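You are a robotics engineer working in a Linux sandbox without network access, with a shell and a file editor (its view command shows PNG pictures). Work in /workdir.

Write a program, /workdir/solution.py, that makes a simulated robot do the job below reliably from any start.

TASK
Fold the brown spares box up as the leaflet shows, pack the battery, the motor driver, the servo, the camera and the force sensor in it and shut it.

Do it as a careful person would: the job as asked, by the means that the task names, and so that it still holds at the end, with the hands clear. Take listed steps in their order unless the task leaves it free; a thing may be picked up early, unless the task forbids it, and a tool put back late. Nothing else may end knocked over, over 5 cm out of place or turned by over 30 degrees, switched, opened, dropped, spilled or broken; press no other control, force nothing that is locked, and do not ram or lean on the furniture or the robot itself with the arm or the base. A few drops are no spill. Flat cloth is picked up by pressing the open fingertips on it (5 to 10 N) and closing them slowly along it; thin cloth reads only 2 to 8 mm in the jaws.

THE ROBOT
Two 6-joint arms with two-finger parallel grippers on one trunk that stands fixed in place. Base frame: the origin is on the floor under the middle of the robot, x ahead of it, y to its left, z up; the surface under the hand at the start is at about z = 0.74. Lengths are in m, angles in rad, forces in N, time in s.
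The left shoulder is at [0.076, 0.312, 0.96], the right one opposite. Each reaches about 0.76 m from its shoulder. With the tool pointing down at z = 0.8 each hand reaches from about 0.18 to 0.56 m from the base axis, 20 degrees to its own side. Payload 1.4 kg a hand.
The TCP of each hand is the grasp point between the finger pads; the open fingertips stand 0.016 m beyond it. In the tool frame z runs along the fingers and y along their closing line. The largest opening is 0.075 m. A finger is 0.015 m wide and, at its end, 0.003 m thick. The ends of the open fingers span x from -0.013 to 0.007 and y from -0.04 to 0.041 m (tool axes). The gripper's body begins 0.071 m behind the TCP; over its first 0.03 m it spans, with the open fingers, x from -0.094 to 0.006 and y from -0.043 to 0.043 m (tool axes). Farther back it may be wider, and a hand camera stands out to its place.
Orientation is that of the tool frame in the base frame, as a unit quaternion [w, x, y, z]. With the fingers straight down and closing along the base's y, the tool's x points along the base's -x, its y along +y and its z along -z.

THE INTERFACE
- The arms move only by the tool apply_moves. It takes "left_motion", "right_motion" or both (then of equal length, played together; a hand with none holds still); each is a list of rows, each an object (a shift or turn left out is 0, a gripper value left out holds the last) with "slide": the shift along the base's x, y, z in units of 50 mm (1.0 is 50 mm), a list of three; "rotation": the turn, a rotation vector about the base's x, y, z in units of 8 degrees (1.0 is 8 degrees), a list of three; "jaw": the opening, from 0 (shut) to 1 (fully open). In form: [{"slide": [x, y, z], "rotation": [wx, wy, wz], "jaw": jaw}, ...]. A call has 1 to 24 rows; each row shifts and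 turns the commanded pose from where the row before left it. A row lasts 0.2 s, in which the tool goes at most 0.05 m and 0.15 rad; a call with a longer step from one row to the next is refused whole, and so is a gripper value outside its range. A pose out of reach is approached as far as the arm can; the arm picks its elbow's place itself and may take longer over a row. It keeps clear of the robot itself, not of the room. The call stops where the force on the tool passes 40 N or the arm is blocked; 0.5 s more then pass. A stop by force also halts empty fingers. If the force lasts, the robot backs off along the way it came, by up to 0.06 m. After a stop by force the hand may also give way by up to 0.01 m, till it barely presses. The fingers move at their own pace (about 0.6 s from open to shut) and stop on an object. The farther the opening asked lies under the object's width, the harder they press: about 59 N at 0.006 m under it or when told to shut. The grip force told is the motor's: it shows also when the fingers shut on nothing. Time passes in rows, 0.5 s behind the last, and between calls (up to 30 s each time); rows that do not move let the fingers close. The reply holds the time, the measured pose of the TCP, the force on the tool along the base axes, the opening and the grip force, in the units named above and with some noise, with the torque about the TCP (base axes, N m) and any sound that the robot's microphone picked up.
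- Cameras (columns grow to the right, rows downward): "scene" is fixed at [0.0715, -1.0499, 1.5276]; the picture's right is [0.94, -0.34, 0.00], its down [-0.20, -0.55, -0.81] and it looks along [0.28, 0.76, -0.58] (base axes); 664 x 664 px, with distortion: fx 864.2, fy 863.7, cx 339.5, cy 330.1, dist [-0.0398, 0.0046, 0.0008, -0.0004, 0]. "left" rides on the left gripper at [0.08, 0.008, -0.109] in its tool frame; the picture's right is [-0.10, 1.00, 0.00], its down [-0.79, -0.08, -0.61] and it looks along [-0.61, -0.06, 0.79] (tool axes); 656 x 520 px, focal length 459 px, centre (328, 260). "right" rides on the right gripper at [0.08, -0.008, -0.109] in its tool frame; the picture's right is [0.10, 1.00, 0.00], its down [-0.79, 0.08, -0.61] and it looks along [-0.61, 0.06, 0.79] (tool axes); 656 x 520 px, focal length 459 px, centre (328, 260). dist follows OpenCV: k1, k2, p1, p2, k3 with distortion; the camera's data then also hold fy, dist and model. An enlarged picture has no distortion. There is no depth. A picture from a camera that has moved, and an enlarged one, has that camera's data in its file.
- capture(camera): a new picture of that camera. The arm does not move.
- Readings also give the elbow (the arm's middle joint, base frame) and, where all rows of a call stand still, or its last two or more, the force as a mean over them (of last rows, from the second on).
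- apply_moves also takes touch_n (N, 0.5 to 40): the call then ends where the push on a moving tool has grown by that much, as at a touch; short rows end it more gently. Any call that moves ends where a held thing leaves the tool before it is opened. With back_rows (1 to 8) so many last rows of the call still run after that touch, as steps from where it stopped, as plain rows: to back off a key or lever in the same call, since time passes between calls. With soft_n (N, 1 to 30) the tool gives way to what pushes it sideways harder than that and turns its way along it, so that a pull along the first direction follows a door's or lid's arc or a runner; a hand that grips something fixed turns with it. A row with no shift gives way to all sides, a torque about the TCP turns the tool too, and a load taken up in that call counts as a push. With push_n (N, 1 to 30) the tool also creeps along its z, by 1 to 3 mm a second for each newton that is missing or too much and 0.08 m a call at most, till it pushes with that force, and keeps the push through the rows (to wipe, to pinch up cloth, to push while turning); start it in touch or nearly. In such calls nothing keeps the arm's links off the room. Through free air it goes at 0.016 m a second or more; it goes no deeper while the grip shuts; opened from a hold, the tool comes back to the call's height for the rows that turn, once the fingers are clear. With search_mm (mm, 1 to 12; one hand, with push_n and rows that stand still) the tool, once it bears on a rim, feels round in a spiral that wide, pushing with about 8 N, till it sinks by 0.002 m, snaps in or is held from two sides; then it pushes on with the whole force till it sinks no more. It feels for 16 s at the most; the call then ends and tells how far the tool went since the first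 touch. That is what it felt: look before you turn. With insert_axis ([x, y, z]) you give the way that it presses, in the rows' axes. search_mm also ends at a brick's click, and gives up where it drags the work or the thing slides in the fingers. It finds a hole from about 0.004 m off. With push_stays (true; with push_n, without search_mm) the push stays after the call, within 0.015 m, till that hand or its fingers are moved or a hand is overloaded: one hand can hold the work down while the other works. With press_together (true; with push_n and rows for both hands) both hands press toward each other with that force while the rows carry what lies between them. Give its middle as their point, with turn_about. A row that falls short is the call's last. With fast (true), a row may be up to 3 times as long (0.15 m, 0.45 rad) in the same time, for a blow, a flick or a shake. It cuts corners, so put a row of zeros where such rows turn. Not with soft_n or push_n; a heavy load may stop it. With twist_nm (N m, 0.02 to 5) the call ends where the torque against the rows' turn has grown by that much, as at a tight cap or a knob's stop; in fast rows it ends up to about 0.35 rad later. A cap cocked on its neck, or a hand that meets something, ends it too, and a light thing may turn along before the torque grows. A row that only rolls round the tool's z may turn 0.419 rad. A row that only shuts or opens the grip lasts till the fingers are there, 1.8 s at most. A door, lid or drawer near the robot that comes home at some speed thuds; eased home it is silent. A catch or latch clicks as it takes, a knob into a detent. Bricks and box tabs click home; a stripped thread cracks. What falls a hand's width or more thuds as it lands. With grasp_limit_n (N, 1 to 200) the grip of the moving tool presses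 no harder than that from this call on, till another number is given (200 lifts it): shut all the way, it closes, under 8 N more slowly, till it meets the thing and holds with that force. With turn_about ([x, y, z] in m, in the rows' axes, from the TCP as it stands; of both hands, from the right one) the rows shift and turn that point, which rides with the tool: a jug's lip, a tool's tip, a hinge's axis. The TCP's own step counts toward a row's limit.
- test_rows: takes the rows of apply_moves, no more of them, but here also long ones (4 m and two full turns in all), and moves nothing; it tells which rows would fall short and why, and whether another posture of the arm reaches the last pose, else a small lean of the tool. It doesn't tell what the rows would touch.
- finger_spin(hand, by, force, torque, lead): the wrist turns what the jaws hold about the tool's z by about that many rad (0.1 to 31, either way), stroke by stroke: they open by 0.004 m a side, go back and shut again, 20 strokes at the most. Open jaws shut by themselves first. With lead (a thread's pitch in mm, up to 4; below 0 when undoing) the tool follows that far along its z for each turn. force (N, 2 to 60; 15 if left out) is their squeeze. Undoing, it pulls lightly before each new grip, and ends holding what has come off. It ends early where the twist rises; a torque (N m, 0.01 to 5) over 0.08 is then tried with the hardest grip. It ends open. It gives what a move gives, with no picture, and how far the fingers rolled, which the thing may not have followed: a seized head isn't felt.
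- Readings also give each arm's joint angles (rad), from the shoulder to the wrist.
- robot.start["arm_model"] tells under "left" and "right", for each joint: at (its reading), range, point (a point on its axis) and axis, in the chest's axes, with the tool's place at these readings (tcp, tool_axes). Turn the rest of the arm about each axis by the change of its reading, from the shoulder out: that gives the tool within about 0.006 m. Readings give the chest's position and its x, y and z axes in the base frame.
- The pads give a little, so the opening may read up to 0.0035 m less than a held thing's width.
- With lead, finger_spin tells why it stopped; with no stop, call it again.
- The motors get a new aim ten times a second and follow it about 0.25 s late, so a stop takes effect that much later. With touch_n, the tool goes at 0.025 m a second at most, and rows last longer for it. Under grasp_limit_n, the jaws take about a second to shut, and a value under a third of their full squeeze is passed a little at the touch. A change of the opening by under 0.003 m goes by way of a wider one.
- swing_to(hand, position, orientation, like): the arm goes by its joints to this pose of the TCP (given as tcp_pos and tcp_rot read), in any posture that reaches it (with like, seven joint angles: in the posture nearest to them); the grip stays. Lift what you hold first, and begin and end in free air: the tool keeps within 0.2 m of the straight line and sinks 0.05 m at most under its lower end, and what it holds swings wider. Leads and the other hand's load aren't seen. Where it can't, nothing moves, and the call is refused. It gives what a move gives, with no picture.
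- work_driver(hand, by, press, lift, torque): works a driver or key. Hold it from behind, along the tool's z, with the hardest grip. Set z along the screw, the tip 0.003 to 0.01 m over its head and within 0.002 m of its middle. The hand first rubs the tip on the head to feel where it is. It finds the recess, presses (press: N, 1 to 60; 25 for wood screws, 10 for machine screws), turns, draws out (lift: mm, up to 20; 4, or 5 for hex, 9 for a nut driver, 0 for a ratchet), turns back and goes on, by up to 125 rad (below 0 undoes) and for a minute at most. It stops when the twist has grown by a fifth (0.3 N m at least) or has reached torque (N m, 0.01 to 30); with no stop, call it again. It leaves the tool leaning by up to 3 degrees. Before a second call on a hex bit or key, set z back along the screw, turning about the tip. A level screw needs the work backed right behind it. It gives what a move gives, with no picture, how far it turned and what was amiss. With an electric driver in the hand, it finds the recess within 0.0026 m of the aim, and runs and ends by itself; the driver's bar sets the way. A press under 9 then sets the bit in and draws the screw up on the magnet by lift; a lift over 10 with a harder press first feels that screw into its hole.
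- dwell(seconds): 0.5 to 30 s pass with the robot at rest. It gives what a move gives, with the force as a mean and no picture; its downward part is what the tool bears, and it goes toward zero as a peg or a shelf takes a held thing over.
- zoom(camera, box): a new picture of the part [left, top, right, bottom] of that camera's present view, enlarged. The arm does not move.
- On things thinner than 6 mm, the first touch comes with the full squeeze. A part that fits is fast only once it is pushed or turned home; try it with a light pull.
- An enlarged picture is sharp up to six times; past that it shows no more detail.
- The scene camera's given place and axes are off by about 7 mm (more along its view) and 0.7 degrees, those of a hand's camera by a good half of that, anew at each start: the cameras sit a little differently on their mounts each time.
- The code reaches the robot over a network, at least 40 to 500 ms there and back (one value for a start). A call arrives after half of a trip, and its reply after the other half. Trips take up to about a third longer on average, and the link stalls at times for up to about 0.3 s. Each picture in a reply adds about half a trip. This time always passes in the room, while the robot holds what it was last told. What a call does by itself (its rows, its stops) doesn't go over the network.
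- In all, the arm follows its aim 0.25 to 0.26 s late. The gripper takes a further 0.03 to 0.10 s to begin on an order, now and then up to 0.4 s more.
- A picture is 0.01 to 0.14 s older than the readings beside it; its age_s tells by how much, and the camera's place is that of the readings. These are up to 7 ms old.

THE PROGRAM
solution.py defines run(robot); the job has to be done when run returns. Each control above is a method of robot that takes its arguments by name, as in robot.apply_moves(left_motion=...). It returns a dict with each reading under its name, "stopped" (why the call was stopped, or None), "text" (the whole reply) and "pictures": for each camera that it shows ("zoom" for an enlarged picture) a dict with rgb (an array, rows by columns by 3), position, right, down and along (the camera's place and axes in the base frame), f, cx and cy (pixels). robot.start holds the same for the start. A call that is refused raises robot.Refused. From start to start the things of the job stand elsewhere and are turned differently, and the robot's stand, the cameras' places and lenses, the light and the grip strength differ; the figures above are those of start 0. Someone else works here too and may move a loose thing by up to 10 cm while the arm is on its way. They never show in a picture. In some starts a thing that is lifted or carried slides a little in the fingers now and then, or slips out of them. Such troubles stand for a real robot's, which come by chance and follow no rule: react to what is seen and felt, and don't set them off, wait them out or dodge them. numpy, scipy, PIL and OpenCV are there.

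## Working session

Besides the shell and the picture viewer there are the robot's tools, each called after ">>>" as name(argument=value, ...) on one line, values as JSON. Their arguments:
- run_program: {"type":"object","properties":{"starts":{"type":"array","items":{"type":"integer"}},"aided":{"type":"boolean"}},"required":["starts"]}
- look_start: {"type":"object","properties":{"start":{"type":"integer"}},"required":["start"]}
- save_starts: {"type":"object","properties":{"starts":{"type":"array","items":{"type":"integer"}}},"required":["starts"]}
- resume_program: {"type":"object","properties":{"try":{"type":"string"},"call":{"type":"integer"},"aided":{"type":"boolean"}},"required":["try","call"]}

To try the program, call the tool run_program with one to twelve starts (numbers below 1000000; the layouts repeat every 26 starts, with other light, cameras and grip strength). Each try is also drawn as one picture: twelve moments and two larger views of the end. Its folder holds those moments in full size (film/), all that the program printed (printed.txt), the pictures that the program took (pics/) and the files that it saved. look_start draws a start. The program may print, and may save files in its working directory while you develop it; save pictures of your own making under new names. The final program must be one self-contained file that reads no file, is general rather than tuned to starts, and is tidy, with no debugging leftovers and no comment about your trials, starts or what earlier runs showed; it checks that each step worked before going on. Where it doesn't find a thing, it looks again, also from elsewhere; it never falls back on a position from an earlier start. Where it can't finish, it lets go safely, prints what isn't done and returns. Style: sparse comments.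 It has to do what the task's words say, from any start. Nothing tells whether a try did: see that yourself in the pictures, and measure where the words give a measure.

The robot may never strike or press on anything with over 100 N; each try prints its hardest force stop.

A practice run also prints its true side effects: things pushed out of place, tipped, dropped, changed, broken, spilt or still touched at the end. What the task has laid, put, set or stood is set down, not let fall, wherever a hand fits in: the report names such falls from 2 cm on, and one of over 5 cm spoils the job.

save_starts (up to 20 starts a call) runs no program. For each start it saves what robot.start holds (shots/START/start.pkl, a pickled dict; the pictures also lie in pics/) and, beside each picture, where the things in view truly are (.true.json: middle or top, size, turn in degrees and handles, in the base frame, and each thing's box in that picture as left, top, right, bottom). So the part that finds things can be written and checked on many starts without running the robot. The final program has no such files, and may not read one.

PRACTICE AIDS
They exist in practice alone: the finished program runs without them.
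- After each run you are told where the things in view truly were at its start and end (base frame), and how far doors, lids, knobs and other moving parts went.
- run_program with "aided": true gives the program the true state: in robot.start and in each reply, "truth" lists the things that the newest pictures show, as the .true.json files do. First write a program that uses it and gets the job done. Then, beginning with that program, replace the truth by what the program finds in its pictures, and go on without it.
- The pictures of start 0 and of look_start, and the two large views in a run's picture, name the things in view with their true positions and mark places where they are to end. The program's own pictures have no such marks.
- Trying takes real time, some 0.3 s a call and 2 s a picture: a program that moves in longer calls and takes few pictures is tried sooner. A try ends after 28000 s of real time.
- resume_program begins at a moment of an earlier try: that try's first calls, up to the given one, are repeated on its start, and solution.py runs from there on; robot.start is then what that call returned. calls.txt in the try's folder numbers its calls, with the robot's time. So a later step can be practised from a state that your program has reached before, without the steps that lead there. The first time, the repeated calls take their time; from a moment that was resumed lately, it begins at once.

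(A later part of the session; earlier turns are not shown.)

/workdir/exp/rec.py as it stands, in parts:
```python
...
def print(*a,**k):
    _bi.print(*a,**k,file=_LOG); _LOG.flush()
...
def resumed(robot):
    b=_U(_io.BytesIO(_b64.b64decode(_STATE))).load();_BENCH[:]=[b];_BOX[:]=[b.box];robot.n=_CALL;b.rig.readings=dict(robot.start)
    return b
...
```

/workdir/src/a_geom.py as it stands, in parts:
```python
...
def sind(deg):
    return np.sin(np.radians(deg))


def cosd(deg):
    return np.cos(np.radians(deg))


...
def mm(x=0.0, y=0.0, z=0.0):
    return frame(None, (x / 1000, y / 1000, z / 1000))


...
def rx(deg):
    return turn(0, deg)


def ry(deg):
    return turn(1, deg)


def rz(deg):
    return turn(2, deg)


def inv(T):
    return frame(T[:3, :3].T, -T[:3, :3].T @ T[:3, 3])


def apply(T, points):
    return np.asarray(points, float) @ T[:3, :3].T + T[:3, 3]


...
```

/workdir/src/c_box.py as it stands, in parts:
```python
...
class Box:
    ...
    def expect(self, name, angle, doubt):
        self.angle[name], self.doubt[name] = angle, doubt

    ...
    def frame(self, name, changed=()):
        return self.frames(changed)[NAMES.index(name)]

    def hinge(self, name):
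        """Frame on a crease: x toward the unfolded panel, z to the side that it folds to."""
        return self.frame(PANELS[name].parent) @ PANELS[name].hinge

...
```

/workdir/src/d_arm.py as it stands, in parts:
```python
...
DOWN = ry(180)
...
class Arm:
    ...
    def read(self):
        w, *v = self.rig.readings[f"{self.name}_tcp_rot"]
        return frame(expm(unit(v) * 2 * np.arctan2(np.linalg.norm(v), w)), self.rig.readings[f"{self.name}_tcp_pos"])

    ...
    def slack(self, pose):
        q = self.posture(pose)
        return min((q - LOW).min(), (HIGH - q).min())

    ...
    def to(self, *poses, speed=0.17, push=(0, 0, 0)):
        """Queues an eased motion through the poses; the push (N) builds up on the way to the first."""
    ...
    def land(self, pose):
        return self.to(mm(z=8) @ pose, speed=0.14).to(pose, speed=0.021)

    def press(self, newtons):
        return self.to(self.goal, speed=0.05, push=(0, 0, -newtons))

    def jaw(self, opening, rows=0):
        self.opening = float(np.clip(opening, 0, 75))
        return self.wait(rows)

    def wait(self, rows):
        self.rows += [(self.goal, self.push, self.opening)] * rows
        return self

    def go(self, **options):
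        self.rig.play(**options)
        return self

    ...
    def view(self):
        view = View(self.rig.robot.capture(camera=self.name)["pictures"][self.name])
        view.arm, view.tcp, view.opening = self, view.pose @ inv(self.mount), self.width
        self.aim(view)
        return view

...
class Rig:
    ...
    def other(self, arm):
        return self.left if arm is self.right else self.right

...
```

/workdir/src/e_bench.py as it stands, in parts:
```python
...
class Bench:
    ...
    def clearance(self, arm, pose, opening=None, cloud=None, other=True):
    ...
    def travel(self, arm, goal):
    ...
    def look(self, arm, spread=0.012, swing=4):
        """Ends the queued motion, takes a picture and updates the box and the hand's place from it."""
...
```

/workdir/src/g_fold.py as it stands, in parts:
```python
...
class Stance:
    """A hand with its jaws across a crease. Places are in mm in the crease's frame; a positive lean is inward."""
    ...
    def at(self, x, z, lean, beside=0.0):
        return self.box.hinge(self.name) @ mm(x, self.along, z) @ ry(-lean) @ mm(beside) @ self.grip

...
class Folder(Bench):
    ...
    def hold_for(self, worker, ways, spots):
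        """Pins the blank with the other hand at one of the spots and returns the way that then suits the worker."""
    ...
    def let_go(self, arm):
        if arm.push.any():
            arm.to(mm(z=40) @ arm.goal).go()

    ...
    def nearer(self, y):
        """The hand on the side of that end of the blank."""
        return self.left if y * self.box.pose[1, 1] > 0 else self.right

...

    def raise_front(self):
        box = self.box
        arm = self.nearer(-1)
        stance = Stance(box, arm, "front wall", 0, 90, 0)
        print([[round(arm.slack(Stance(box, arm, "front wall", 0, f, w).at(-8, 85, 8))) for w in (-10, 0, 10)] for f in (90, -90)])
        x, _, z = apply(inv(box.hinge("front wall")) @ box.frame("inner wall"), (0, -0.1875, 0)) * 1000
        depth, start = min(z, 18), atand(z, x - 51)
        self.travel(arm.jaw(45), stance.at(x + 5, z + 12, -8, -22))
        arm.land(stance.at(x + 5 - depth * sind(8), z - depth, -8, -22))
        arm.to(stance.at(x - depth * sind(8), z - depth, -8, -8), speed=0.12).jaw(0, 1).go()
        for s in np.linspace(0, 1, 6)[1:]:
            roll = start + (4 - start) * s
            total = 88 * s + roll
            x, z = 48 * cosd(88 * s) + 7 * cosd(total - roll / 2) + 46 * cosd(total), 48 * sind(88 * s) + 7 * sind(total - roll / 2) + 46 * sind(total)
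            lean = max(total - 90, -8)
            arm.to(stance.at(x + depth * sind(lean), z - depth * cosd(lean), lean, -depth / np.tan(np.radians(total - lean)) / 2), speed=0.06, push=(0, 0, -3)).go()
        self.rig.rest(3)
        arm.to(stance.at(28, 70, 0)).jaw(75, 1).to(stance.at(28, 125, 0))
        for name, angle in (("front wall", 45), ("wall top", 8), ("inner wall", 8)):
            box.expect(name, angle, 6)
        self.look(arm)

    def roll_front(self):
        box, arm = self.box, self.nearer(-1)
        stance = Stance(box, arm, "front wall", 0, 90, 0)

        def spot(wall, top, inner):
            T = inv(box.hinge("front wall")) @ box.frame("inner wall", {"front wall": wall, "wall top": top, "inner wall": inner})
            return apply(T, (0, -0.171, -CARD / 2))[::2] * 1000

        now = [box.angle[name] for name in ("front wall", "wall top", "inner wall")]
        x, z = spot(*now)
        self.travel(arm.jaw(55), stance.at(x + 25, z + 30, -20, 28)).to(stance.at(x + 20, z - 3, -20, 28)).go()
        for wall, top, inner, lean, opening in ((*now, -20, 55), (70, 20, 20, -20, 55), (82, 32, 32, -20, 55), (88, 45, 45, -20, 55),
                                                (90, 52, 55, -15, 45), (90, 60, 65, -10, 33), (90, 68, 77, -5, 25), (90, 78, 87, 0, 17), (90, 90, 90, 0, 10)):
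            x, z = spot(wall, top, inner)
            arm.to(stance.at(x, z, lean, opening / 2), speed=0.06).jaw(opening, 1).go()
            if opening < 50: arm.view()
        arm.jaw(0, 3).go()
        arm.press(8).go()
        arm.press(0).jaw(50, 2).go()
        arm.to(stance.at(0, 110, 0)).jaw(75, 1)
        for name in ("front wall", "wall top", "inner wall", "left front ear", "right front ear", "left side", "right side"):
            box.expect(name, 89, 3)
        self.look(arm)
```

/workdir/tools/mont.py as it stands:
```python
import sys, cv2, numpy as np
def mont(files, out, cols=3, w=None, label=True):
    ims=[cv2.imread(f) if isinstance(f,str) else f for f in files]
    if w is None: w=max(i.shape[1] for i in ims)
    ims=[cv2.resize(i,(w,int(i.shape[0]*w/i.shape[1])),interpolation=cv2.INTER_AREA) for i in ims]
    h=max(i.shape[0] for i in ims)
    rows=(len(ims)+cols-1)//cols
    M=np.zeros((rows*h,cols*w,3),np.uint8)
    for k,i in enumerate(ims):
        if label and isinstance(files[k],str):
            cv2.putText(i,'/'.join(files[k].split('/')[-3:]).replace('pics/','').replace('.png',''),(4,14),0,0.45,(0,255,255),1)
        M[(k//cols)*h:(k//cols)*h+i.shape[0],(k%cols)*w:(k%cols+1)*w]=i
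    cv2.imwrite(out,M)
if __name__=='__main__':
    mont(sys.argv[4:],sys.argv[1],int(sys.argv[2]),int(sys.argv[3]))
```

```bash
cd /workdir; ./lg | grep -v score; ls runs/038*/pics | grep png
```

```text
#121 t287 | box 366,6,2 wt=20 lbe=75 lfe=76 rfe=72
  #122 fit 55/57 box 369,12,4.1 cam -0,-0,-0,2,1,-0 wt=9~2(20) iw=11~3(-1)
hold 1 84 0.07933833684183506 False
#123 t292 l -35,160,3 d -1,-0,-2 F 3,1,14 w75.1 | box 366,6,2
#124 t293 l -35,160,3 d -1,0,-3 F 2,-0,22 w75.1 | box 366,6,2
[[3, 18, 32], [-27, -24, -23]]
#125 t302 r 0,-174,3 d -0,4,9 F -0,-6,22 w17.2 | box 366,6,2 iw=12 wt=16 fw=-2
#126 t303 r 0,-165,29 d 1,13,7 F 2,1,19 w3.2 | box 366,6,2 iw=34 wt=37 fw=-0
#127 t304 r -0,-153,52 d 2,6,-6 F -0,1,-0 w1.9 | box 365,6,2 wt=39 fw=5
#128 t306 r 0,-135,70 d 1,-5,-6 F 3,-2,-2 w2.1 | box 365,7,2/tilt4 iw=33 fw=8 bw=4
#129 t307 r -0,-111,81 d 1,-20,-6 F -0,-9,1 w2.1 | box 365,7,2/tilt6 iw=30 fw=13 bw=6
#130 t309 r 0,-87,85 d 2,-22,-3 F -1,-7,0 w2.1 | box 365,6,2/tilt1 iw=18 wt=30 fw=49 bw=1 lfe=76 rfe=74
#132 t315 r 0,-114,126 d 2,-2,-2 F 5,2,-1 w74.6 | box 365,6,2 iw=17 wt=22 fw=28 bw=-0 lfe=78 rfe=77 rbe=75
  #133 fit 104/126 box 371,11,4.0 cam 0,0,-2,-6,-5,-0 fw=29~1(28) wt=18~4(22) iw=17~4(17)
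#135 t319 r 0,-194,43 d -1,-2,-2 F -3,-1,0 w55.0 | box 365,6,2 lfe=76
#136 t320 r 0,-173,46 d -3,-3,-3 F 0,-0,-1 w54.7 | box 365,6,2 wt=23
#137 t322 r -0,-120,72 d -1,-5,-5 F 1,-1,-0 w54.7 | box 365,6,2/tilt1 iw=23 wt=32 fw=60 lfe=80 rfe=79
#138 t324 r 0,-93,64 d -1,-3,-1 F 0,-2,2 w54.7 | box 365,6,2 iw=25 wt=35 fw=82 lfe=88 rfe=89
#139 t325 r -0,-80,48 d -2,1,4 F -3,-6,8 w54.7 | box 365,6,2 iw=34 wt=37 fw=93 lfe=105 rfe=108
#140 t326 r 0,-74,41 d -2,0,9 F 1,-9,17 w44.5 | box 365,6,2 iw=42 lfe=106 rfe=109
#142 t328 r 0,-72,34 d -2,2,14 F 2,-7,24 w33.4 | box 365,6,2 iw=51 wt=36 rs=80
#144 t330 r -0,-74,28 d -5,4,16 F 2,-4,28 w28.1 | box 365,6,2 iw=62 wt=31 rs=81
#146 t336 r 0,-79,23 d -6,3,18 F 3,-2,33 w20.5 | box 365,6,2 iw=95 wt=15 fw=91 lfe=99 rs=85
   !! 148 ['stopped in row 3 (right hand): the force on the tool passed its limit at 41 N (the readings are from after the stop); the commanded pose is now the measured one']
#148 t338 r -4,-79,45 d 0,0,0 F 1,0,7 w28.1 | box 364,6,2 iw=87 wt=33 fw=87 lfe=89 rs=83
Traceback (most recent call last):
  File "solution.py", line 1169, in run
    try: _run(R)
         ~~~~^^^
  File "solution.py", line 1095, in run
    b.roll_front()
    ~~~~~~~~~~~~^^
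  File "solution.py", line 1077, in roll_front
    arm.to(stance.at(x, z, lean, opening / 2), speed=0.06).jaw(opening, 1).go()
    ~~~~~~~~~~~~~~~~~~~~~~~~~~~~~~~~~~~~~~~~~~~~~~~~~~~~~~~~~~~~~~~~~~~~~~~~~^^
  File "solution.py", line 638, in go
    self.rig.play(**options)
    ~~~~~~~~~~~~~^^^^^^^^^^^
  File "solution.py", line 1134, in _p
    try: _play(s,**k)
         ~~~~~^^^^^^^
  File "solution.py", line 698, in play
    raise Stopped(trouble)
<run_path>.Stopped: stopped in row 3 (right hand): the force on the tool passed its limit at 41 N (the readings are from after the stop); the commanded pose is now the measured one

158_right.png
171_right.png
172_scene.png
179_right.png
181_right.png
183_right.png
186_right.png
```

```bash
cd /workdir && d=runs/038_start7/pics; python3 tools/mont.py v/a.png 3 560 $d/171_right.png $d/172_scene.png $d/179_right.png $d/181_right.png $d/183_right.png $d/186_right.png
```

```text
(no output)
```

View /workdir/v/a.png

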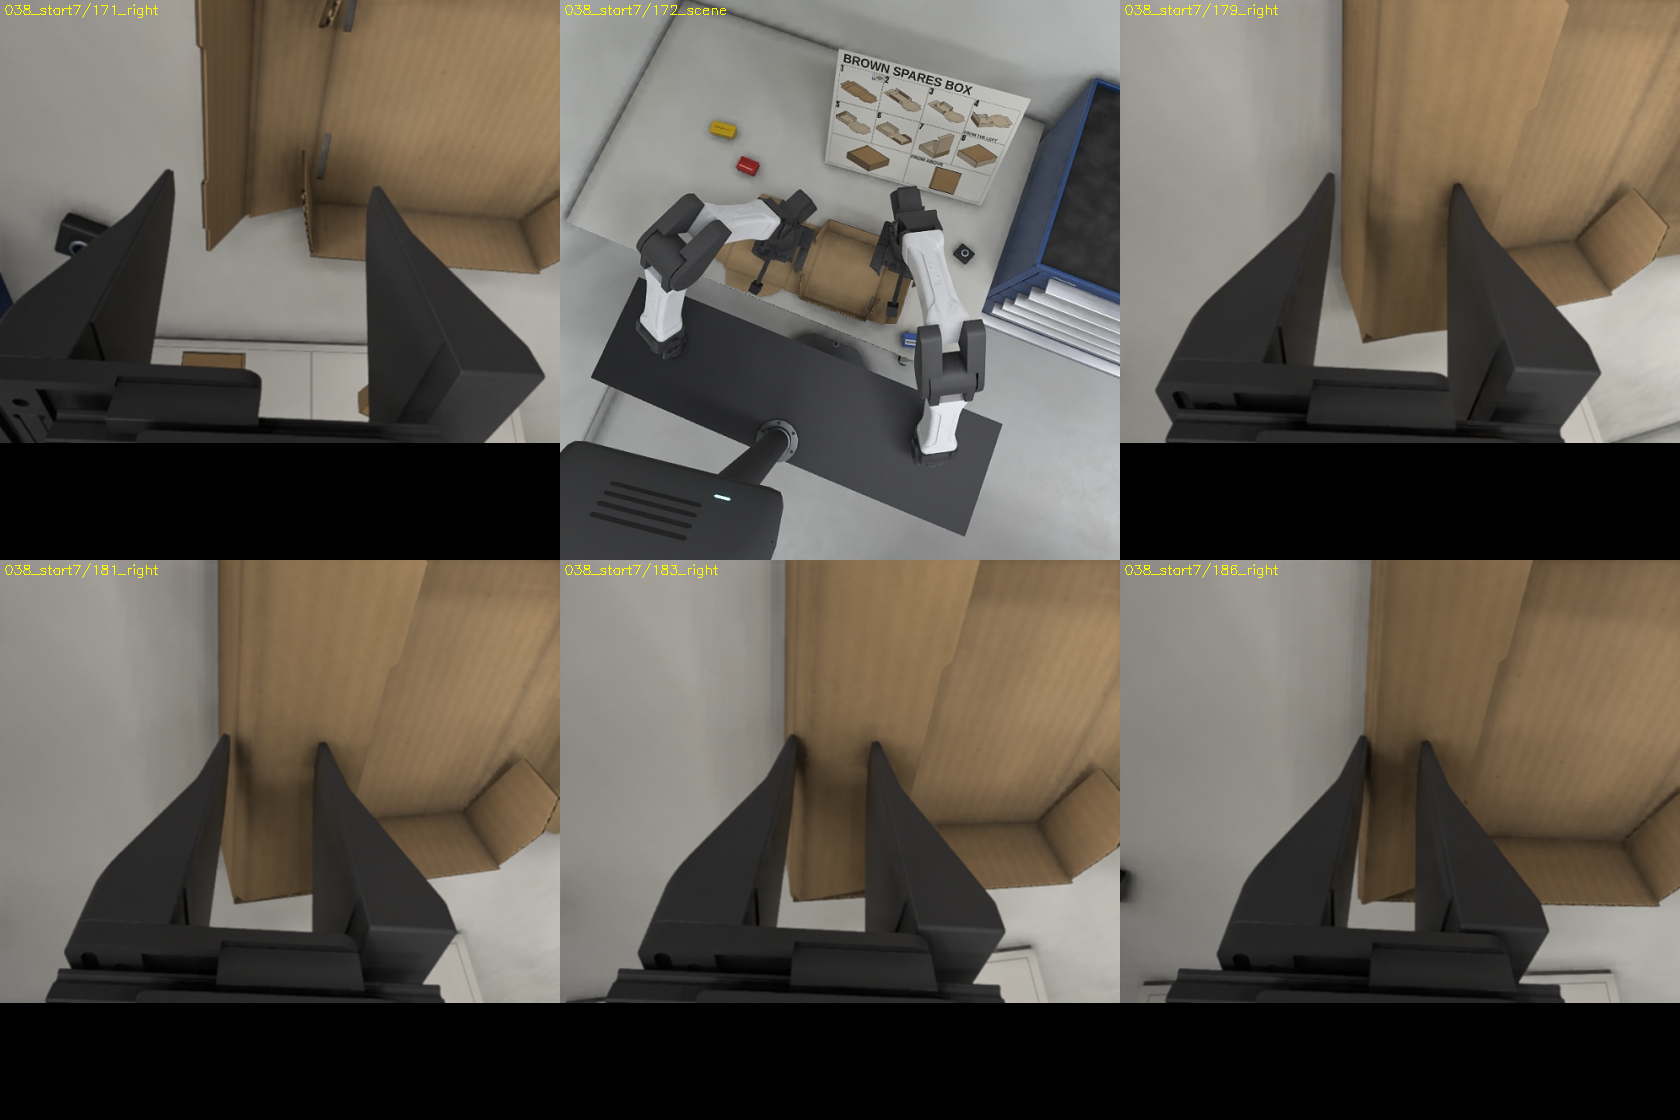

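```bash
cd /workdir && grep -h -o -E "\b[lr]s=1[3-9][0-9]" runs/*/log.txt | sort | uniq -c; python3 - <<'E'
s=open('src/g_fold.py').read()
i=s.index("    def raise_front(self):")
s=s[:i]+'''    def roll_front(self):
        box, arm = self.box, self.nearer(-1)
        stance = Stance(box, arm, "front wall", 0, 90, 0)
        names = ("front wall", "wall top", "inner wall")

        def spot(angles, radius, outward=1.5):
            T = inv(box.hinge("front wall")) @ box.frame("inner wall", zip(names, angles))
            return apply(T, np.array([0, -141.4 - radius, -outward]) / 1000)[::2] * 1000

        self.hold_for(arm, [(0, 50, [stance.at(-20, 55, 0), stance.at(0, 90, -10)])], [(abs(x) / 5, x, 40) for x in (-30, 0, 30)])
        x, z = spot([box.angle[name] for name in names], 46, 0)
        depth = min(z, 12)
        self.travel(arm.jaw(45), stance.at(x + 5, z + 12, -8, -22))
        arm.land(stance.at(x + 5 - depth * sind(8), z - depth, -8, -22))
        arm.to(stance.at(x - depth * sind(8), z - depth, -8, -8), speed=0.12).jaw(0, 1)
        arm.to(*(stance.at(*spot((0, a, a), 46 - depth, 0), -8) for a in (22, 30, 38)), speed=0.06).go()
        arm.to(*(stance.at(*spot(a, 46 - depth, 0), -8) for a in ((15, 30, 30), (35, 22, 20), (55, 14, 12))), speed=0.06).go()
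        arm.to(stance.at(*spot((25, 20, 18), 46 - depth, 0), -15)).jaw(50, 1).to(stance.at(70, 105, -20))
        for name, angle in zip(names, (22, 18, 16)):
            box.expect(name, angle, 6)
        self.look(arm)
        now = [box.angle[name] for name in names]
        x, z = spot(now, 36)
        self.travel(arm.jaw(45), stance.at(x + 25, z + 30, -20, 25)).to(stance.at(x + 20, z - 3, -20, 25))
        way = ((now, -20), ((50, 28, 22), -20), ((70, 32, 25), -15), ((80, 35, 32), -8), ((84, 35, 60), 0))
        arm.to(*(stance.at(*spot(angles, 36), lean, 24) for angles, lean in way), speed=0.06).go()
        arm.view()
        for i in range(12):
            z = (inv(box.hinge("front wall")) @ arm.pose)[2, 3] * 1000
            dip = np.degrees(np.arcsin(np.clip((55 - z) / 38, -1, 1)))
            print('dip', dip)
            if dip > 60:
                break
            opening = 7 + 37 * cosd(dip + 8)
            arm.jaw(opening).to(stance.at(5 - opening / 2, z - 10, 0), speed=0.03).go()
        arm.view()
        arm.jaw(0).to(stance.at(-3.5, 22, 0), speed=0.03).wait(2).go()
        arm.view()
        arm.press(12).go()
        arm.press(0).jaw(50, 2).go()
        arm.to(stance.at(0, 100, 0)).jaw(75, 1)
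        for name in ("front wall", "wall top", "inner wall", "left front ear", "right front ear", "left side", "right side"):
            box.expect(name, 89, 3)
        self.look(arm)


'''
open('src/g_fold.py','w').write(s)
E
cat > exp/f2.py <<'E'
def run(robot):
    b=resumed(robot)
    b.look(b.right)
    b.roll_front()
E
./mk f2 037 121
```

```text
      1 ls=135
      2 rs=135
      4 rs=136
      1 rs=143
      1 rs=147
```

>>> resume_program(try="037_start7", call=121, aided=true)

```text
start 7: the program ran to its end; ended at 334 s after 29 calls; force stops 0; side effects: spares is still touched; picture: runs/039_start7/film.png
truly, at the start (base frame, m): brown spares box middle [0.429, -0.003, 0.741], turned 4.0 degrees; battery middle [0.605, 0.455, 0.749], turned 95.0 degrees; brown spares box inside top [0.428, -0.001, 0.743], turned 4.0 degrees; motor driver middle [0.534, 0.351, 0.749], turned -92.0 degrees; servo middle [0.293, -0.195, 0.75], turned -96.0 degrees; camera middle [0.519, -0.249, 0.75], turned -110.0 degrees; force sensor middle [0.336, 0.433, 0.749], turned -4.0 degrees; brown spares box left lid wing middle [0.309, 0.209, 0.741], turned to 0.0 degrees (shut 90.0, open 0.0); brown spares box lid middle [0.415, 0.213, 0.741], turned to 0.0 degrees (shut 90.0, open 0.0); brown spares box left back ear middle [0.306, 0.099, 0.741], turned to 0.0 degrees (shut 90.0, open 0.0); brown spares box lid flap middle [0.408, 0.313, 0.741], turned to 0.0 degrees (shut 90.0, open 0.0); brown spares box back wall middle [0.421, 0.107, 0.741], turned to -0.0 degrees (shut 90.0, open 0.0); brown spares box right lid wing middle [0.52, 0.223, 0.741], turned to 0.0 degrees (shut 90.0, open 0.0); brown spares box left side middle [0.313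, -0.011, 0.741], turned to 0.0 degrees (shut 90.0, open 0.0); brown spares box right back ear middle [0.537, 0.114, 0.741], turned to 0.0 degrees (shut 90.0, open 0.0); top tool chest drawer middle [0.611, -0.7, 0.872], slid to 0.0 (shut 0.0, open 0.375)
truly, at the end (base frame, m): brown spares box middle [0.366, 0.005, 0.741], turned 2.0 degrees; battery middle [0.605, 0.455, 0.749], turned 95.0 degrees; brown spares box inside top [0.366, 0.007, 0.743], turned 2.0 degrees; motor driver middle [0.534, 0.351, 0.749], turned -92.0 degrees; servo middle [0.27, -0.201, 0.75], turned -75.0 degrees; camera middle [0.519, -0.249, 0.75], turned -110.0 degrees; force sensor middle [0.336, 0.433, 0.749], turned -4.0 degrees; brown spares box inner wall middle [0.37, -0.092, 0.798], turned to 68.6 degrees (shut 90.0, open 0.0); brown spares box left back ear middle [0.293, 0.093, 0.77], turned to 75.0 degrees (shut 90.0, open 0.0); brown spares box back wall middle [0.362, 0.116, 0.742], turned to 0.3 degrees (shut 90.0, open 0.0); brown spares box wall top middle [0.371, -0.112, 0.783], turned to 29.6 degrees (shut 90.0, open 0.0); brown spares box left side middle [0.27, 0.001, 0.765], turned to 80.0 degrees (shut 90.0, open 0.0); brown spares box front wall middle [0.37, -0.096, 0.76], turned to 51.7 degrees (shut 90.0, open 0.0); brown spares box right back ear middle [0.434, 0.098, 0.77], turned to 75.0 degrees (shut 90.0, open 0.0); brown spares box right side middle [0.463, 0.009, 0.765], turned to 77.5 degrees (shut 90.0, open 0.0); brown spares box lid middle [0.358, 0.221, 0.742], turned to -0.3 degrees (shut 90.0, open 0.0)
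truly, parts that move: brown spares box left lid wing turns from 90 (shut) to 0 (open) degrees: 0 at the start, 0 to 0.3 on the way, 0.2 at the end; brown spares box lid turns from 90 (shut) to 0 (open) degrees: 0 at the start, -0.3 to 0 on the way, -0.3 at the end; brown spares box left back ear turns from 90 (shut) to 0 (open) degrees: 0 at the start, 0 to 75 on the way, 75 at the end; brown spares box lid flap turns from 90 (shut) to 0 (open) degrees: 0 at the start, 0 to 0 on the way, 0 at the end; brown spares box back wall turns from 90 (shut) to 0 (open) degrees: -0 at the start, -0 to 0.3 on the way, 0.3 at the end; brown spares box right lid wing turns from 90 (shut) to 0 (open) degrees: 0 at the start, 0 to 0.1 on the way, 0.1 at the end; brown spares box left side turns from 90 (shut) to 0 (open) degrees: 0 at the start, 0 to 87.7 on the way, 80 at the end; brown spares box right back ear turns from 90 (shut) to 0 (open) degrees: 0 at the start, 0 to 75 on the way, 75 at the end
```

```bash
cd /workdir; ./lg | grep -v score; d=$(ls -d runs/*|tail -1); python3 tools/mont.py v/a.png 3 500 $d/pics/*.png
```

```text
#121 t287 | box 366,6,2 wt=20 lbe=75 lfe=76 rfe=72 rbe=75
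  #122 fit 55/57 box 369,12,4.1 cam -0,-0,-0,2,1,-0 wt=10~2(20) iw=10~3(-1)
hold 1 69 0.036562767597714506 False
#124 t294 l -30,40,3 d -2,1,-1 F -1,4,28 w75.1 | box 366,6,2 ls=78 rs=77
#125 t295 l -30,40,3 d -1,-0,1 F -4,5,24 w75.1 | box 366,6,2
#126 t305 r 0,-148,39 d -1,-2,4 F 2,-5,13 w2.8 | box 366,6,2 iw=24 wt=48
#127 t307 r 0,-122,81 d 1,-8,-5 F -0,-3,-3 w2.0 | box 366,6,2 iw=15 wt=35 fw=35
#128 t310 r 0,-156,106 d -1,-2,-4 F -2,1,-1 w49.9 | box 366,6,2 iw=10 wt=23 fw=13
  #129 fit 100/126 box 368,10,4.1 cam 0,-0,-0,-2,2,-0 fw=14~1(13) wt=17~4(23) iw=14~4(10)
#130 t316 r 0,-76,57 d 1,6,4 F -4,-1,7 w45.1 | box 366,5,2 iw=27 wt=50 fw=91 lfe=107 rfe=111 ls=79
dip -6.972108878460079
#132 t317 r 0,-70,51 d -0,5,5 F -2,-2,9 w44.2 | box 366,5,2 iw=30 wt=51 fw=93 ls=81 rs=80
dip -0.07101568281633233
#133 t318 r 0,-70,47 d -0,5,7 F -2,-2,13 w44.0 | box 366,5,2 iw=36 wt=50 rs=82
dip 4.583724117616542
#134 t319 r 0,-70,43 d -0,5,7 F 2,-2,13 w42.8 | box 366,5,2 iw=41 ls=83 rs=84
dip 8.847409999135872
#135 t320 r 0,-70,41 d -1,5,9 F 3,0,18 w42.8 | box 366,5,2 iw=42 fw=92
dip 10.649505040908775
#136 t321 r 0,-70,39 d -1,5,9 F 4,0,18 w42.8 | box 366,5,2 iw=43 rs=84
dip 11.961705055348789
#137 t322 r 0,-71,39 d -1,5,9 F 3,-1,17 w41.8 | box 366,5,2 iw=45 ls=85
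dip 13.117564155571714
#138 t323 r 0,-71,38 d -1,5,10 F 2,-2,16 w41.9 | box 366,5,2 rs=85
dip 13.73318429848179
#139 t323 r 0,-71,37 d -1,6,9 F 1,-3,18 w41.8 | box 366,5,2 iw=47
dip 14.750828579752389
#140 t324 r 0,-71,37 d -1,6,9 F 4,-1,19 w41.8 | box 366,5,2 iw=48 ls=86
dip 15.556718087219481
#141 t325 r 0,-71,36 d -1,6,9 F 0,-2,17 w41.8 | box 366,5,2 iw=49 rs=87
dip 16.398599052995205
#142 t326 r 0,-71,36 d -1,5,9 F 1,-2,18 w41.8 | box 366,5,2 iw=51
dip 17.83460216264616
#143 t327 r 0,-71,35 d -1,5,7 F 1,-0,13 w40.5 | box 366,5,2 iw=58 fw=91 ls=87 rs=90
#145 t329 r 0,-83,23 d -3,0,13 F 2,1,26 w7.9 | box 366,5,2 iw=123 wt=54 rs=88
#147 t330 r 0,-83,23 d -5,-1,8 F 5,1,35 w7.9 | box 366,5,2
#148 t332 r 0,-83,23 d -0,2,2 F -1,0,2 w50.1 | box 366,5,2 iw=99 wt=41 fw=87
#149 t334 r 0,-86,101 d -1,1,-4 F 2,1,-0 w75.0 | box 366,5,2 iw=69 wt=30 fw=52 ls=80 rs=78
  #150 fit 18/98 box 381,13,3.9 cam -0,-0,-0,-1,1,0 fw=89~3(52) wt=89~3(30) iw=89~3(69) rs=89~3(78) rfe=89~3 ls=89~3(80) lfe=89~3
  #150 fit 69/117 box 385,-20,4.1 cam 0,-0,-0,-1,0,-0 fw=92~1(52) wt=89~3(30) iw=89~3(69) rs=90~3(78) rfe=83~1 ls=89~3(80) lfe=83~1
  #150 fit 70/122 box 402,-22,4.0 cam -0,-0,-1,5,1,-0 fw=98~1(52) wt=99~7(30) iw=90~7(69) rs=108~2(78) rfe=87~1 rbe=76~10(75) ls=81~8(80) lfe=91~1 lbe=75~10(75)
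```

```bash
cd /workdir && grep -B3 -A6 -E "\b[lr]s=14[0-9]" runs/*/log.txt | cut -c1-200; grep -E "\b[lr]s=13[0-9]" runs/*/log.txt | cut -c1-200
```

```text
runs/021_start7/log.txt-[-0.04, 0.03, 0.05][-0.02, 0.05, 0.03][0.0, 0.05, 0.06][0.0, 0.02, 0.07][0.03, -0.02, 0.04][0.01, 0.02, 0.05][0.03, 0.01, 0.05][0.04, 0.02, 0.0][-0.02, 0.01, 0.02][0.03, -0.02,
runs/021_start7/log.txt-rest 81.4
runs/021_start7/log.txt-#23 r goal [ 93. -50.  23.] at [ 95.4 -48.5  30.9] F[1.0, 0.9, 2.0] w2.1 | box [0.363, 0.043, 0.742] -6/0 rs=86 rfe=-1 rbe=-1
runs/021_start7/log.txt:#24 r goal [ 72. -50.  12.] at [ 75.3 -47.6  19.8] F[0.4, 2.1, 11.1] w4.5 | box [0.367, 0.042, 0.742] -5/0 rs=143 rfe=-8 rbe=-8
runs/021_start7/log.txt-[0.09, 0.7, 0.01]#26 r goal [ 97. -50.  61.] at [100.5 -48.8  63.7] F[-0.3, 0.2, -1.3] w75.1 | box [0.368, 0.044, 0.742] -6/0 rs=85 rfe=-9 rbe=-9
runs/021_start7/log.txt-rest 85.1
runs/021_start7/log.txt-#28 r goal [ 93. -50.  23.] at [ 96.5 -47.1  30.2] F[0.8, 0.7, 2.4] w2.1 | box [0.368, 0.043, 0.742] -6/0 rs=86 rfe=-9 rbe=-9
runs/021_start7/log.txt:#29 r goal [ 71. -50.   9.] at [ 72.9 -45.9  18.2] F[0.1, 2.7, 12.2] w6.5 | box [0.37, 0.044, 0.742] -5/0 rs=147 rfe=-20 rbe=-20 bw=-0
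runs/021_start7/log.txt-[0.19, 0.93, 0.08]#31 r goal [ 97. -50.  61.] at [ 99.6 -48.1  65.4] F[5.9, 3.2, -1.0] w74.9 | box [0.371, 0.046, 0.742] -6/0 rfe=-16 rs=88 rbe=-16
runs/021_start7/log.txt- | box [0.371, 0.046, 0.742] -6/0 rfe=-16 rs=88 rbe=-16
runs/021_start7/log.txt- | box [0.371, 0.046, 0.742] -6/0 rfe=-16 rs=88 rbe=-16
runs/021_start7/log.txt- | box [0.371, 0.046, 0.742] -6/0 rfe=-16 rs=88 rbe=-16
runs/020_start7/log.txt:#10 r goal [ 76. -30.  17.] at [ 78.1 -29.3  18.4] F[-2.7, 1.9, 8.8] w2.1 | box [0.351, 0.035, 0.742] -8/0 rs=136 rfe=-1 rbe=-1
runs/020_start7/log.txt:#16 r goal [ 76. -30.  17.] at [ 77.4 -30.6  16.4] F[-1.5, 1.5, 8.6] w1.9 | box [0.352, 0.037, 0.742] -8/0 rs=135 rfe=-1 rbe=-1
runs/021_start7/log.txt:#3 r goal [ 76. -50.  17.] at [ 76.9 -46.4  22.2] F[0.7, 0.9, 6.6] w2.2 | box [0.359, 0.042, 0.742] -6/0 rs=136 rfe=-2 rbe=-2
runs/021_start7/log.txt:#10 r goal [ 76. -50.  17.] at [ 78.  -46.7  22.5] F[-0.3, 1.3, 6.4] w1.9 | box [0.363, 0.041, 0.742] -6/0 rs=136 rfe=-2 rbe=-2
runs/028_start7/log.txt:#43 t80 l 65,-0,28 d 1,-2,2 F 0,-1,5 w1.8 | box 372,-5,3 rs=135
runs/030_start7/log.txt:#48 t93 l 56,25,8 d 6,2,-2 F 3,-2,15 w21.5 | box 376,-5,2 rs=136 rbe=-3 rfe=-3
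runs/030_start7/log.txt:#67 t135 l -59,-0,9 d -7,2,-2 F -2,1,19 w26.9 | box 367,-1,2 ls=135
```

View /workdir/v/a.png

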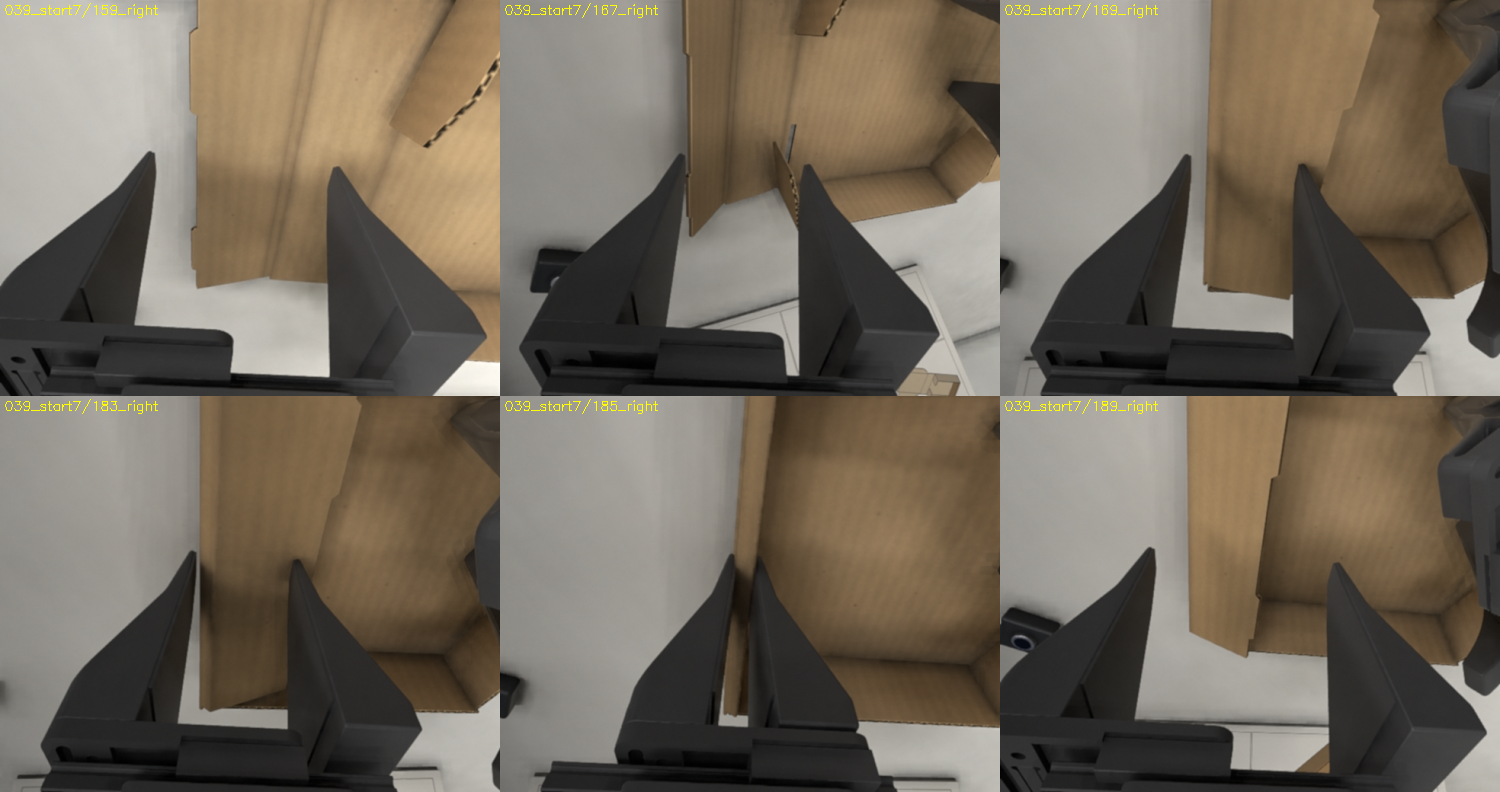

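```bash
cd /workdir && python3 - <<'E'
s=open('src/g_fold.py').read()
i=s.index("        arm.to(*(stance.at(*spot((0, a, a)")
s=s[:i]+'''        arm.to(*(stance.at(*spot(a, 46 - depth, 0), -8) for a in ((0, 22, 22), (0, 32, 32), (10, 36, 36), (25, 34, 30))), speed=0.06)
        arm.to(stance.at(*spot((15, 24, 20), 46 - depth, 0), -15)).jaw(50, 1).to(stance.at(80, 90, -20))
        for name, angle in zip(names, (5, 22, 12)):
            box.expect(name, angle, 6)
        self.look(arm)
        now = [box.angle[name] for name in names]
        x, z = spot(now, 39)
        self.travel(arm.jaw(45), stance.at(x + 22, z + 25, -20, 25)).to(stance.at(x + 16, z - 3, -20, 25))
        way = ((now, -20), ((30, 26, 18), -20), ((50, 32, 22), -20), ((68, 38, 25), -15), ((78, 42, 28), -8), ((82, 45, 40), 0))
        arm.to(*(stance.at(*spot(angles, 38), lean, 26) for angles, lean in way), speed=0.06).go()
        arm.view()
        for i in range(16):
            z = (inv(box.hinge("front wall")) @ arm.pose)[2, 3] * 1000
            dip = np.degrees(np.arcsin(np.clip((53 - z) / 36, -1, 1)))
            print('dip', dip)
            if dip > 35:
                break
            opening = 9 + 35 * cosd(dip + 10)
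            arm.jaw(opening).to(stance.at(8 - opening / 2, z - 12, 0), speed=0.03).go()
        arm.view()
        arm.jaw(20).to(stance.at(-13, 22, 8, 10), speed=0.03).go()
        arm.jaw(0).to(stance.at(-8.5, 18, 12, 8), speed=0.03).wait(3).go(grasp_limit_n=12)
        arm.view()
        arm.press(8).go()
        arm.to(stance.at(-8.5, 20, 22, 10), push=arm.push).go()
        arm.view()
        arm.jaw(30).to(stance.at(-3.5, 24, 0)).go(grasp_limit_n=200)
        arm.view()
        arm.to(stance.at(0, 100, 0)).jaw(75, 1)
        for name in ("front wall", "wall top", "inner wall", "left front ear", "right front ear", "left side", "right side"):
            box.expect(name, 89, 3)
        self.look(arm)


'''
open('src/g_fold.py','w').write(s)
E
./mk f2 037 121
```

```text
(no output)
```

>>> resume_program(try="037_start7", call=121, aided=true)

```text
start 7: the program ran to its end; ended at 342 s after 39 calls; force stops 0; side effects: spares is still touched; picture: runs/040_start7/film.png
truly, at the start (base frame, m): brown spares box middle [0.429, -0.003, 0.741], turned 4.0 degrees; battery middle [0.605, 0.455, 0.749], turned 95.0 degrees; brown spares box inside top [0.428, -0.001, 0.743], turned 4.0 degrees; motor driver middle [0.534, 0.351, 0.749], turned -92.0 degrees; servo middle [0.293, -0.195, 0.75], turned -96.0 degrees; camera middle [0.519, -0.249, 0.75], turned -110.0 degrees; force sensor middle [0.336, 0.433, 0.749], turned -4.0 degrees; brown spares box left lid wing middle [0.309, 0.209, 0.741], turned to 0.0 degrees (shut 90.0, open 0.0); brown spares box lid middle [0.415, 0.213, 0.741], turned to 0.0 degrees (shut 90.0, open 0.0); brown spares box left back ear middle [0.306, 0.099, 0.741], turned to 0.0 degrees (shut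 90.0, open 0.0); brown spares box lid flap middle [0.408, 0.313, 0.741], turned to 0.0 degrees (shut 90.0, open 0.0); brown spares box back wall middle [0.421, 0.107, 0.741], turned to -0.0 degrees (shut 90.0, open 0.0); brown spares box right lid wing middle [0.52, 0.223, 0.741], turned to 0.0 degrees (shut 90.0, open 0.0); brown spares box left side middle [0.313, -0.011, 0.741], turned to 0.0 degrees (shut 90.0, open 0.0); brown spares box right back ear middle [0.537, 0.114, 0.741], turned to 0.0 degrees (shut 90.0, open 0.0); top tool chest drawer middle [0.611, -0.7, 0.872], slid to 0.0 (shut 0.0, open 0.375)
truly, at the end (base frame, m): brown spares box middle [0.366, 0.004, 0.741], turned 2.0 degrees; battery middle [0.605, 0.455, 0.749], turned 95.0 degrees; brown spares box inside top [0.366, 0.006, 0.743], turned 2.0 degrees; motor driver middle [0.534, 0.351, 0.749], turned -92.0 degrees; servo middle [0.27, -0.201, 0.75], turned -75.0 degrees; camera middle [0.519, -0.249, 0.75], turned -110.0 degrees; force sensor middle [0.336, 0.433, 0.749], turned -4.0 degrees; brown spares box inner wall middle [0.37, -0.092, 0.798], turned to 68.6 degrees (shut 90.0, open 0.0); brown spares box left back ear middle [0.293, 0.092, 0.77], turned to 75.0 degrees (shut 90.0, open 0.0); brown spares box back wall middle [0.362, 0.115, 0.742], turned to 0.4 degrees (shut 90.0, open 0.0); brown spares box wall top middle [0.371, -0.112, 0.783], turned to 28.8 degrees (shut 90.0, open 0.0); brown spares box left side middle [0.271, 0.0, 0.765], turned to 80.0 degrees (shut 90.0, open 0.0); brown spares box front wall middle [0.37, -0.097, 0.761], turned to 52.3 degrees (shut 90.0, open 0.0); brown spares box right back ear middle [0.434, 0.097, 0.77], turned to 74.9 degrees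 (shut 90.0, open 0.0); brown spares box right side middle [0.463, 0.008, 0.765], turned to 77.5 degrees (shut 90.0, open 0.0); brown spares box lid middle [0.358, 0.22, 0.742], turned to -0.4 degrees (shut 90.0, open 0.0)
truly, parts that move: brown spares box left lid wing turns from 90 (shut) to 0 (open) degrees: 0 at the start, 0 to 0.3 on the way, 0.2 at the end; brown spares box lid turns from 90 (shut) to 0 (open) degrees: 0 at the start, -0.4 to 0 on the way, -0.4 at the end; brown spares box left back ear turns from 90 (shut) to 0 (open) degrees: 0 at the start, 0 to 75 on the way, 75 at the end; brown spares box lid flap turns from 90 (shut) to 0 (open) degrees: 0 at the start, 0 to 0 on the way, 0 at the end; brown spares box back wall turns from 90 (shut) to 0 (open) degrees: -0 at the start, -0 to 0.4 on the way, 0.4 at the end; brown spares box right lid wing turns from 90 (shut) to 0 (open) degrees: 0 at the start, 0 to 0.1 on the way, 0.1 at the end; brown spares box left side turns from 90 (shut) to 0 (open) degrees: 0 at the start, 0 to 88.5 on the way, 80 at the end; brown spares box right back ear turns from 90 (shut) to 0 (open) degrees: 0 at the start, 0 to 75 on the way, 74.9 at the end
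```

```bash
cd /workdir; ./lg | grep -v score; d=$(ls -d runs/*|tail -1); python3 tools/mont.py v/a.png 4 400 $d/pics/*.png
```

```text
#121 t287 | box 366,6,2 wt=20 lbe=75 lfe=76 rfe=72 rbe=75
  #122 fit 55/57 box 369,12,4.1 cam -0,-0,-0,2,1,-0 wt=10~2(20) iw=10~3(-1)
hold 1 69 0.036562767597714506 False
#124 t294 l -30,40,3 d -2,1,-1 F -1,5,27 w75.1 | box 366,6,2 ls=78 rs=77
#125 t295 l -30,40,3 d -1,0,0 F -3,5,28 w75.1 | box 366,6,2
#126 t296 l -30,40,3 d -0,-0,1 F -1,6,18 w75.1 | box 366,6,2
#127 t297 l -30,40,3 d -1,0,1 F -2,6,28 w75.1 | box 366,6,2
#129 t310 r 0,-166,91 d -2,-2,-3 F 4,2,0 w50.3 | box 366,5,2 iw=9 wt=23
  #130 fit 78/90 box 369,10,4.1 cam 0,-0,-0,1,-1,-0 fw=-0~1(0) wt=20~4(23) iw=11~4(9)
#132 t317 r 0,-78,65 d 1,4,2 F -3,-1,5 w45.3 | box 366,5,2 iw=22 wt=57 fw=82 lfe=100 rfe=104 ls=76 rs=75
dip -19.690264169902516
#134 t318 r -0,-73,55 d 1,8,4 F -0,1,6 w43.3 | box 366,5,2 iw=24 wt=58 fw=90 ls=80 rs=79
dip -6.087857788291584
#135 t320 r -0,-73,46 d 2,11,7 F 0,0,11 w43.3 | box 366,5,2 iw=26 fw=93 ls=82 rs=82
dip 1.5796277945435016
#136 t320 r 0,-73,42 d 1,11,10 F 2,2,17 w43.6 | box 366,5,2 iw=35 wt=53
dip 5.3703559648150545
#137 t321 r 0,-73,39 d 1,11,11 F 2,1,20 w44.1 | box 366,5,2 iw=37 rs=83
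dip 7.351470427200291
#138 t322 r 0,-73,38 d 0,11,11 F 1,0,21 w44.1 | box 366,5,2 iw=39 wt=51 ls=83
dip 9.03222637397228
#139 t323 r 0,-73,37 d 0,11,12 F 0,-0,20 w43.9 | box 366,5,2 iw=40
dip 9.348025981251032
#140 t323 r 0,-73,37 d 0,11,12 F 1,-2,22 w43.9 | box 366,5,2
dip 9.733086745203833
#141 t325 r 0,-74,36 d -0,11,11 F 3,-1,20 w44.4 | box 366,5,2 iw=49 wt=45 rs=84
dip 11.311205132685226
#142 t325 r -0,-74,35 d -1,11,11 F 4,-0,21 w44.4 | box 366,5,2 fw=92
dip 12.583145988689758
#143 t326 r 0,-74,35 d -1,11,12 F 2,-1,22 w44.3 | box 366,5,2 iw=51 ls=84
dip 13.078008561552547
#144 t327 r 0,-74,34 d -2,10,11 F 4,0,21 w44.2 | box 366,5,2 iw=52 rs=85
dip 14.76857602634518
#145 t328 r 0,-74,33 d -1,11,12 F 2,-2,23 w43.8 | box 366,5,2 iw=55 wt=43
dip 14.388018120936835
#146 t329 r 0,-74,34 d -0,10,12 F 1,-0,23 w43.7 | box 366,5,2
dip 14.564022664809228
#147 t330 r -0,-74,33 d -0,10,12 F 2,-0,22 w43.6 | box 366,5,2 iw=56 ls=86 rs=86
dip 14.952698410457641
#148 t330 r 0,-74,33 d -0,10,12 F 1,-1,21 w43.4 | box 366,5,2
dip 15.159918996513102
#149 t331 r 0,-74,33 d -0,10,12 F 1,-1,20 w43.3 | box 366,5,2 iw=57
#151 t333 r 0,-83,25 d -3,11,15 F 3,-2,28 w29.7 | box 366,5,2 iw=109 wt=4 fw=91 ls=88 rs=89
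#152 t334 r 0,-86,21 d -2,3,2 F 0,1,4 w16.9 | box 366,5,2 iw=122 wt=49 ls=88 rs=88
#154 t336 r 0,-86,21 d -2,2,-1 F -1,-1,12 w13.9 | box 366,5,2 iw=121 wt=57
#155 t337 r 0,-87,25 d -2,2,-5 F 1,-2,4 w17.9 | box 366,4,2 iw=120 wt=60
#157 t339 r 0,-83,25 d 2,6,-2 F 3,5,-1 w30.3 | box 366,4,2 iw=104 wt=44 fw=88
#159 t342 r 0,-86,101 d 1,-1,-1 F -2,-0,-0 w75.0 | box 366,4,2 iw=69 wt=29 fw=52 ls=80 rs=78
  #160 fit 19/85 box 381,12,3.7 cam 0,0,0,-0,0,0 fw=86~3(52) wt=89~3(29) iw=89~3(69) rs=87~3(78) rfe=89~3 ls=89~3(80) lfe=89~3
  #160 fit 66/115 box 385,-21,3.9 cam -0,-0,-0,-1,0,0 fw=92~1(52) wt=89~3(29) iw=89~3(69) rs=90~3(78) rfe=82~1 ls=89~3(80) lfe=83~1
  #160 fit 76/110 box 384,-26,4.0 cam -0,-0,-0,3,0,0 fw=98~1(52) wt=101~7(29) iw=87~7(69) rs=88~8(78) rfe=90~1 rbe=54~10(75) ls=80~9(80) lfe=91~1 lbe=75~10(75)
```

```bash
cd /workdir && python3 - <<'E'
s=open('src/g_fold.py').read()
i=s.index("        arm.view()\n        for i in range(16):")
j=s.index("        arm.jaw(30).to(stance.at(-3.5, 24, 0))")
s=s[:i]+'''        for opening, z in ((50, 48), (48, 40), (42, 35), (35, 30), (28, 26), (22, 22), (16, 16), (13, 10)):
            arm.jaw(opening).to(stance.at(3 - opening / 2, z, 0), speed=0.03).go()
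        arm.jaw(0, 3).go()
        for lean in (8, 16, 24):
            arm.to(stance.at(-8, 10, lean, (10 + 40 * sind(lean)) / cosd(lean) / 2), push=(0, 0, -10)).go()
        arm.view()
        arm.jaw(12).to(stance.at(-3.5, 20, 0)).go(grasp_limit_n=10)
        mate = self.rig.other(arm)
        self.let_go(mate)
        arm.to(stance.at(-8.5, 22, -8, 6)).jaw(15, 1).go()
        arm.press(1)
        poses = [(box.pose @ mm(x, -82, 51) @ rx(-lean) @ ry(sway) @ rz(flip) @ DOWN) for x in (-70, 70) for lean in (20, 30, 40) for sway in (-20, 0, 20) for flip in (90, -90)]
        poses = [pose for pose in poses if mate.slack(mm(z=25) @ pose) > 2]
        pose = max(poses, key=lambda pose: self.clearance(mate, pose, 5))
        print('top', self.clearance(mate, pose, 5), inv(box.pose) @ pose)
        self.travel(mate.jaw(5), mm(z=25) @ pose).land(mm(z=3) @ pose).go()
        for f in (8, 16, 22):
            mate.press(f).wait(2).go()
        mate.to(box.pose @ mm(0, 60, 40) @ inv(box.pose) @ pose).go()
'''+s[j:]
open('src/g_fold.py','w').write(s)
E
./mk f2 037 121
```

```text
(no output)
```

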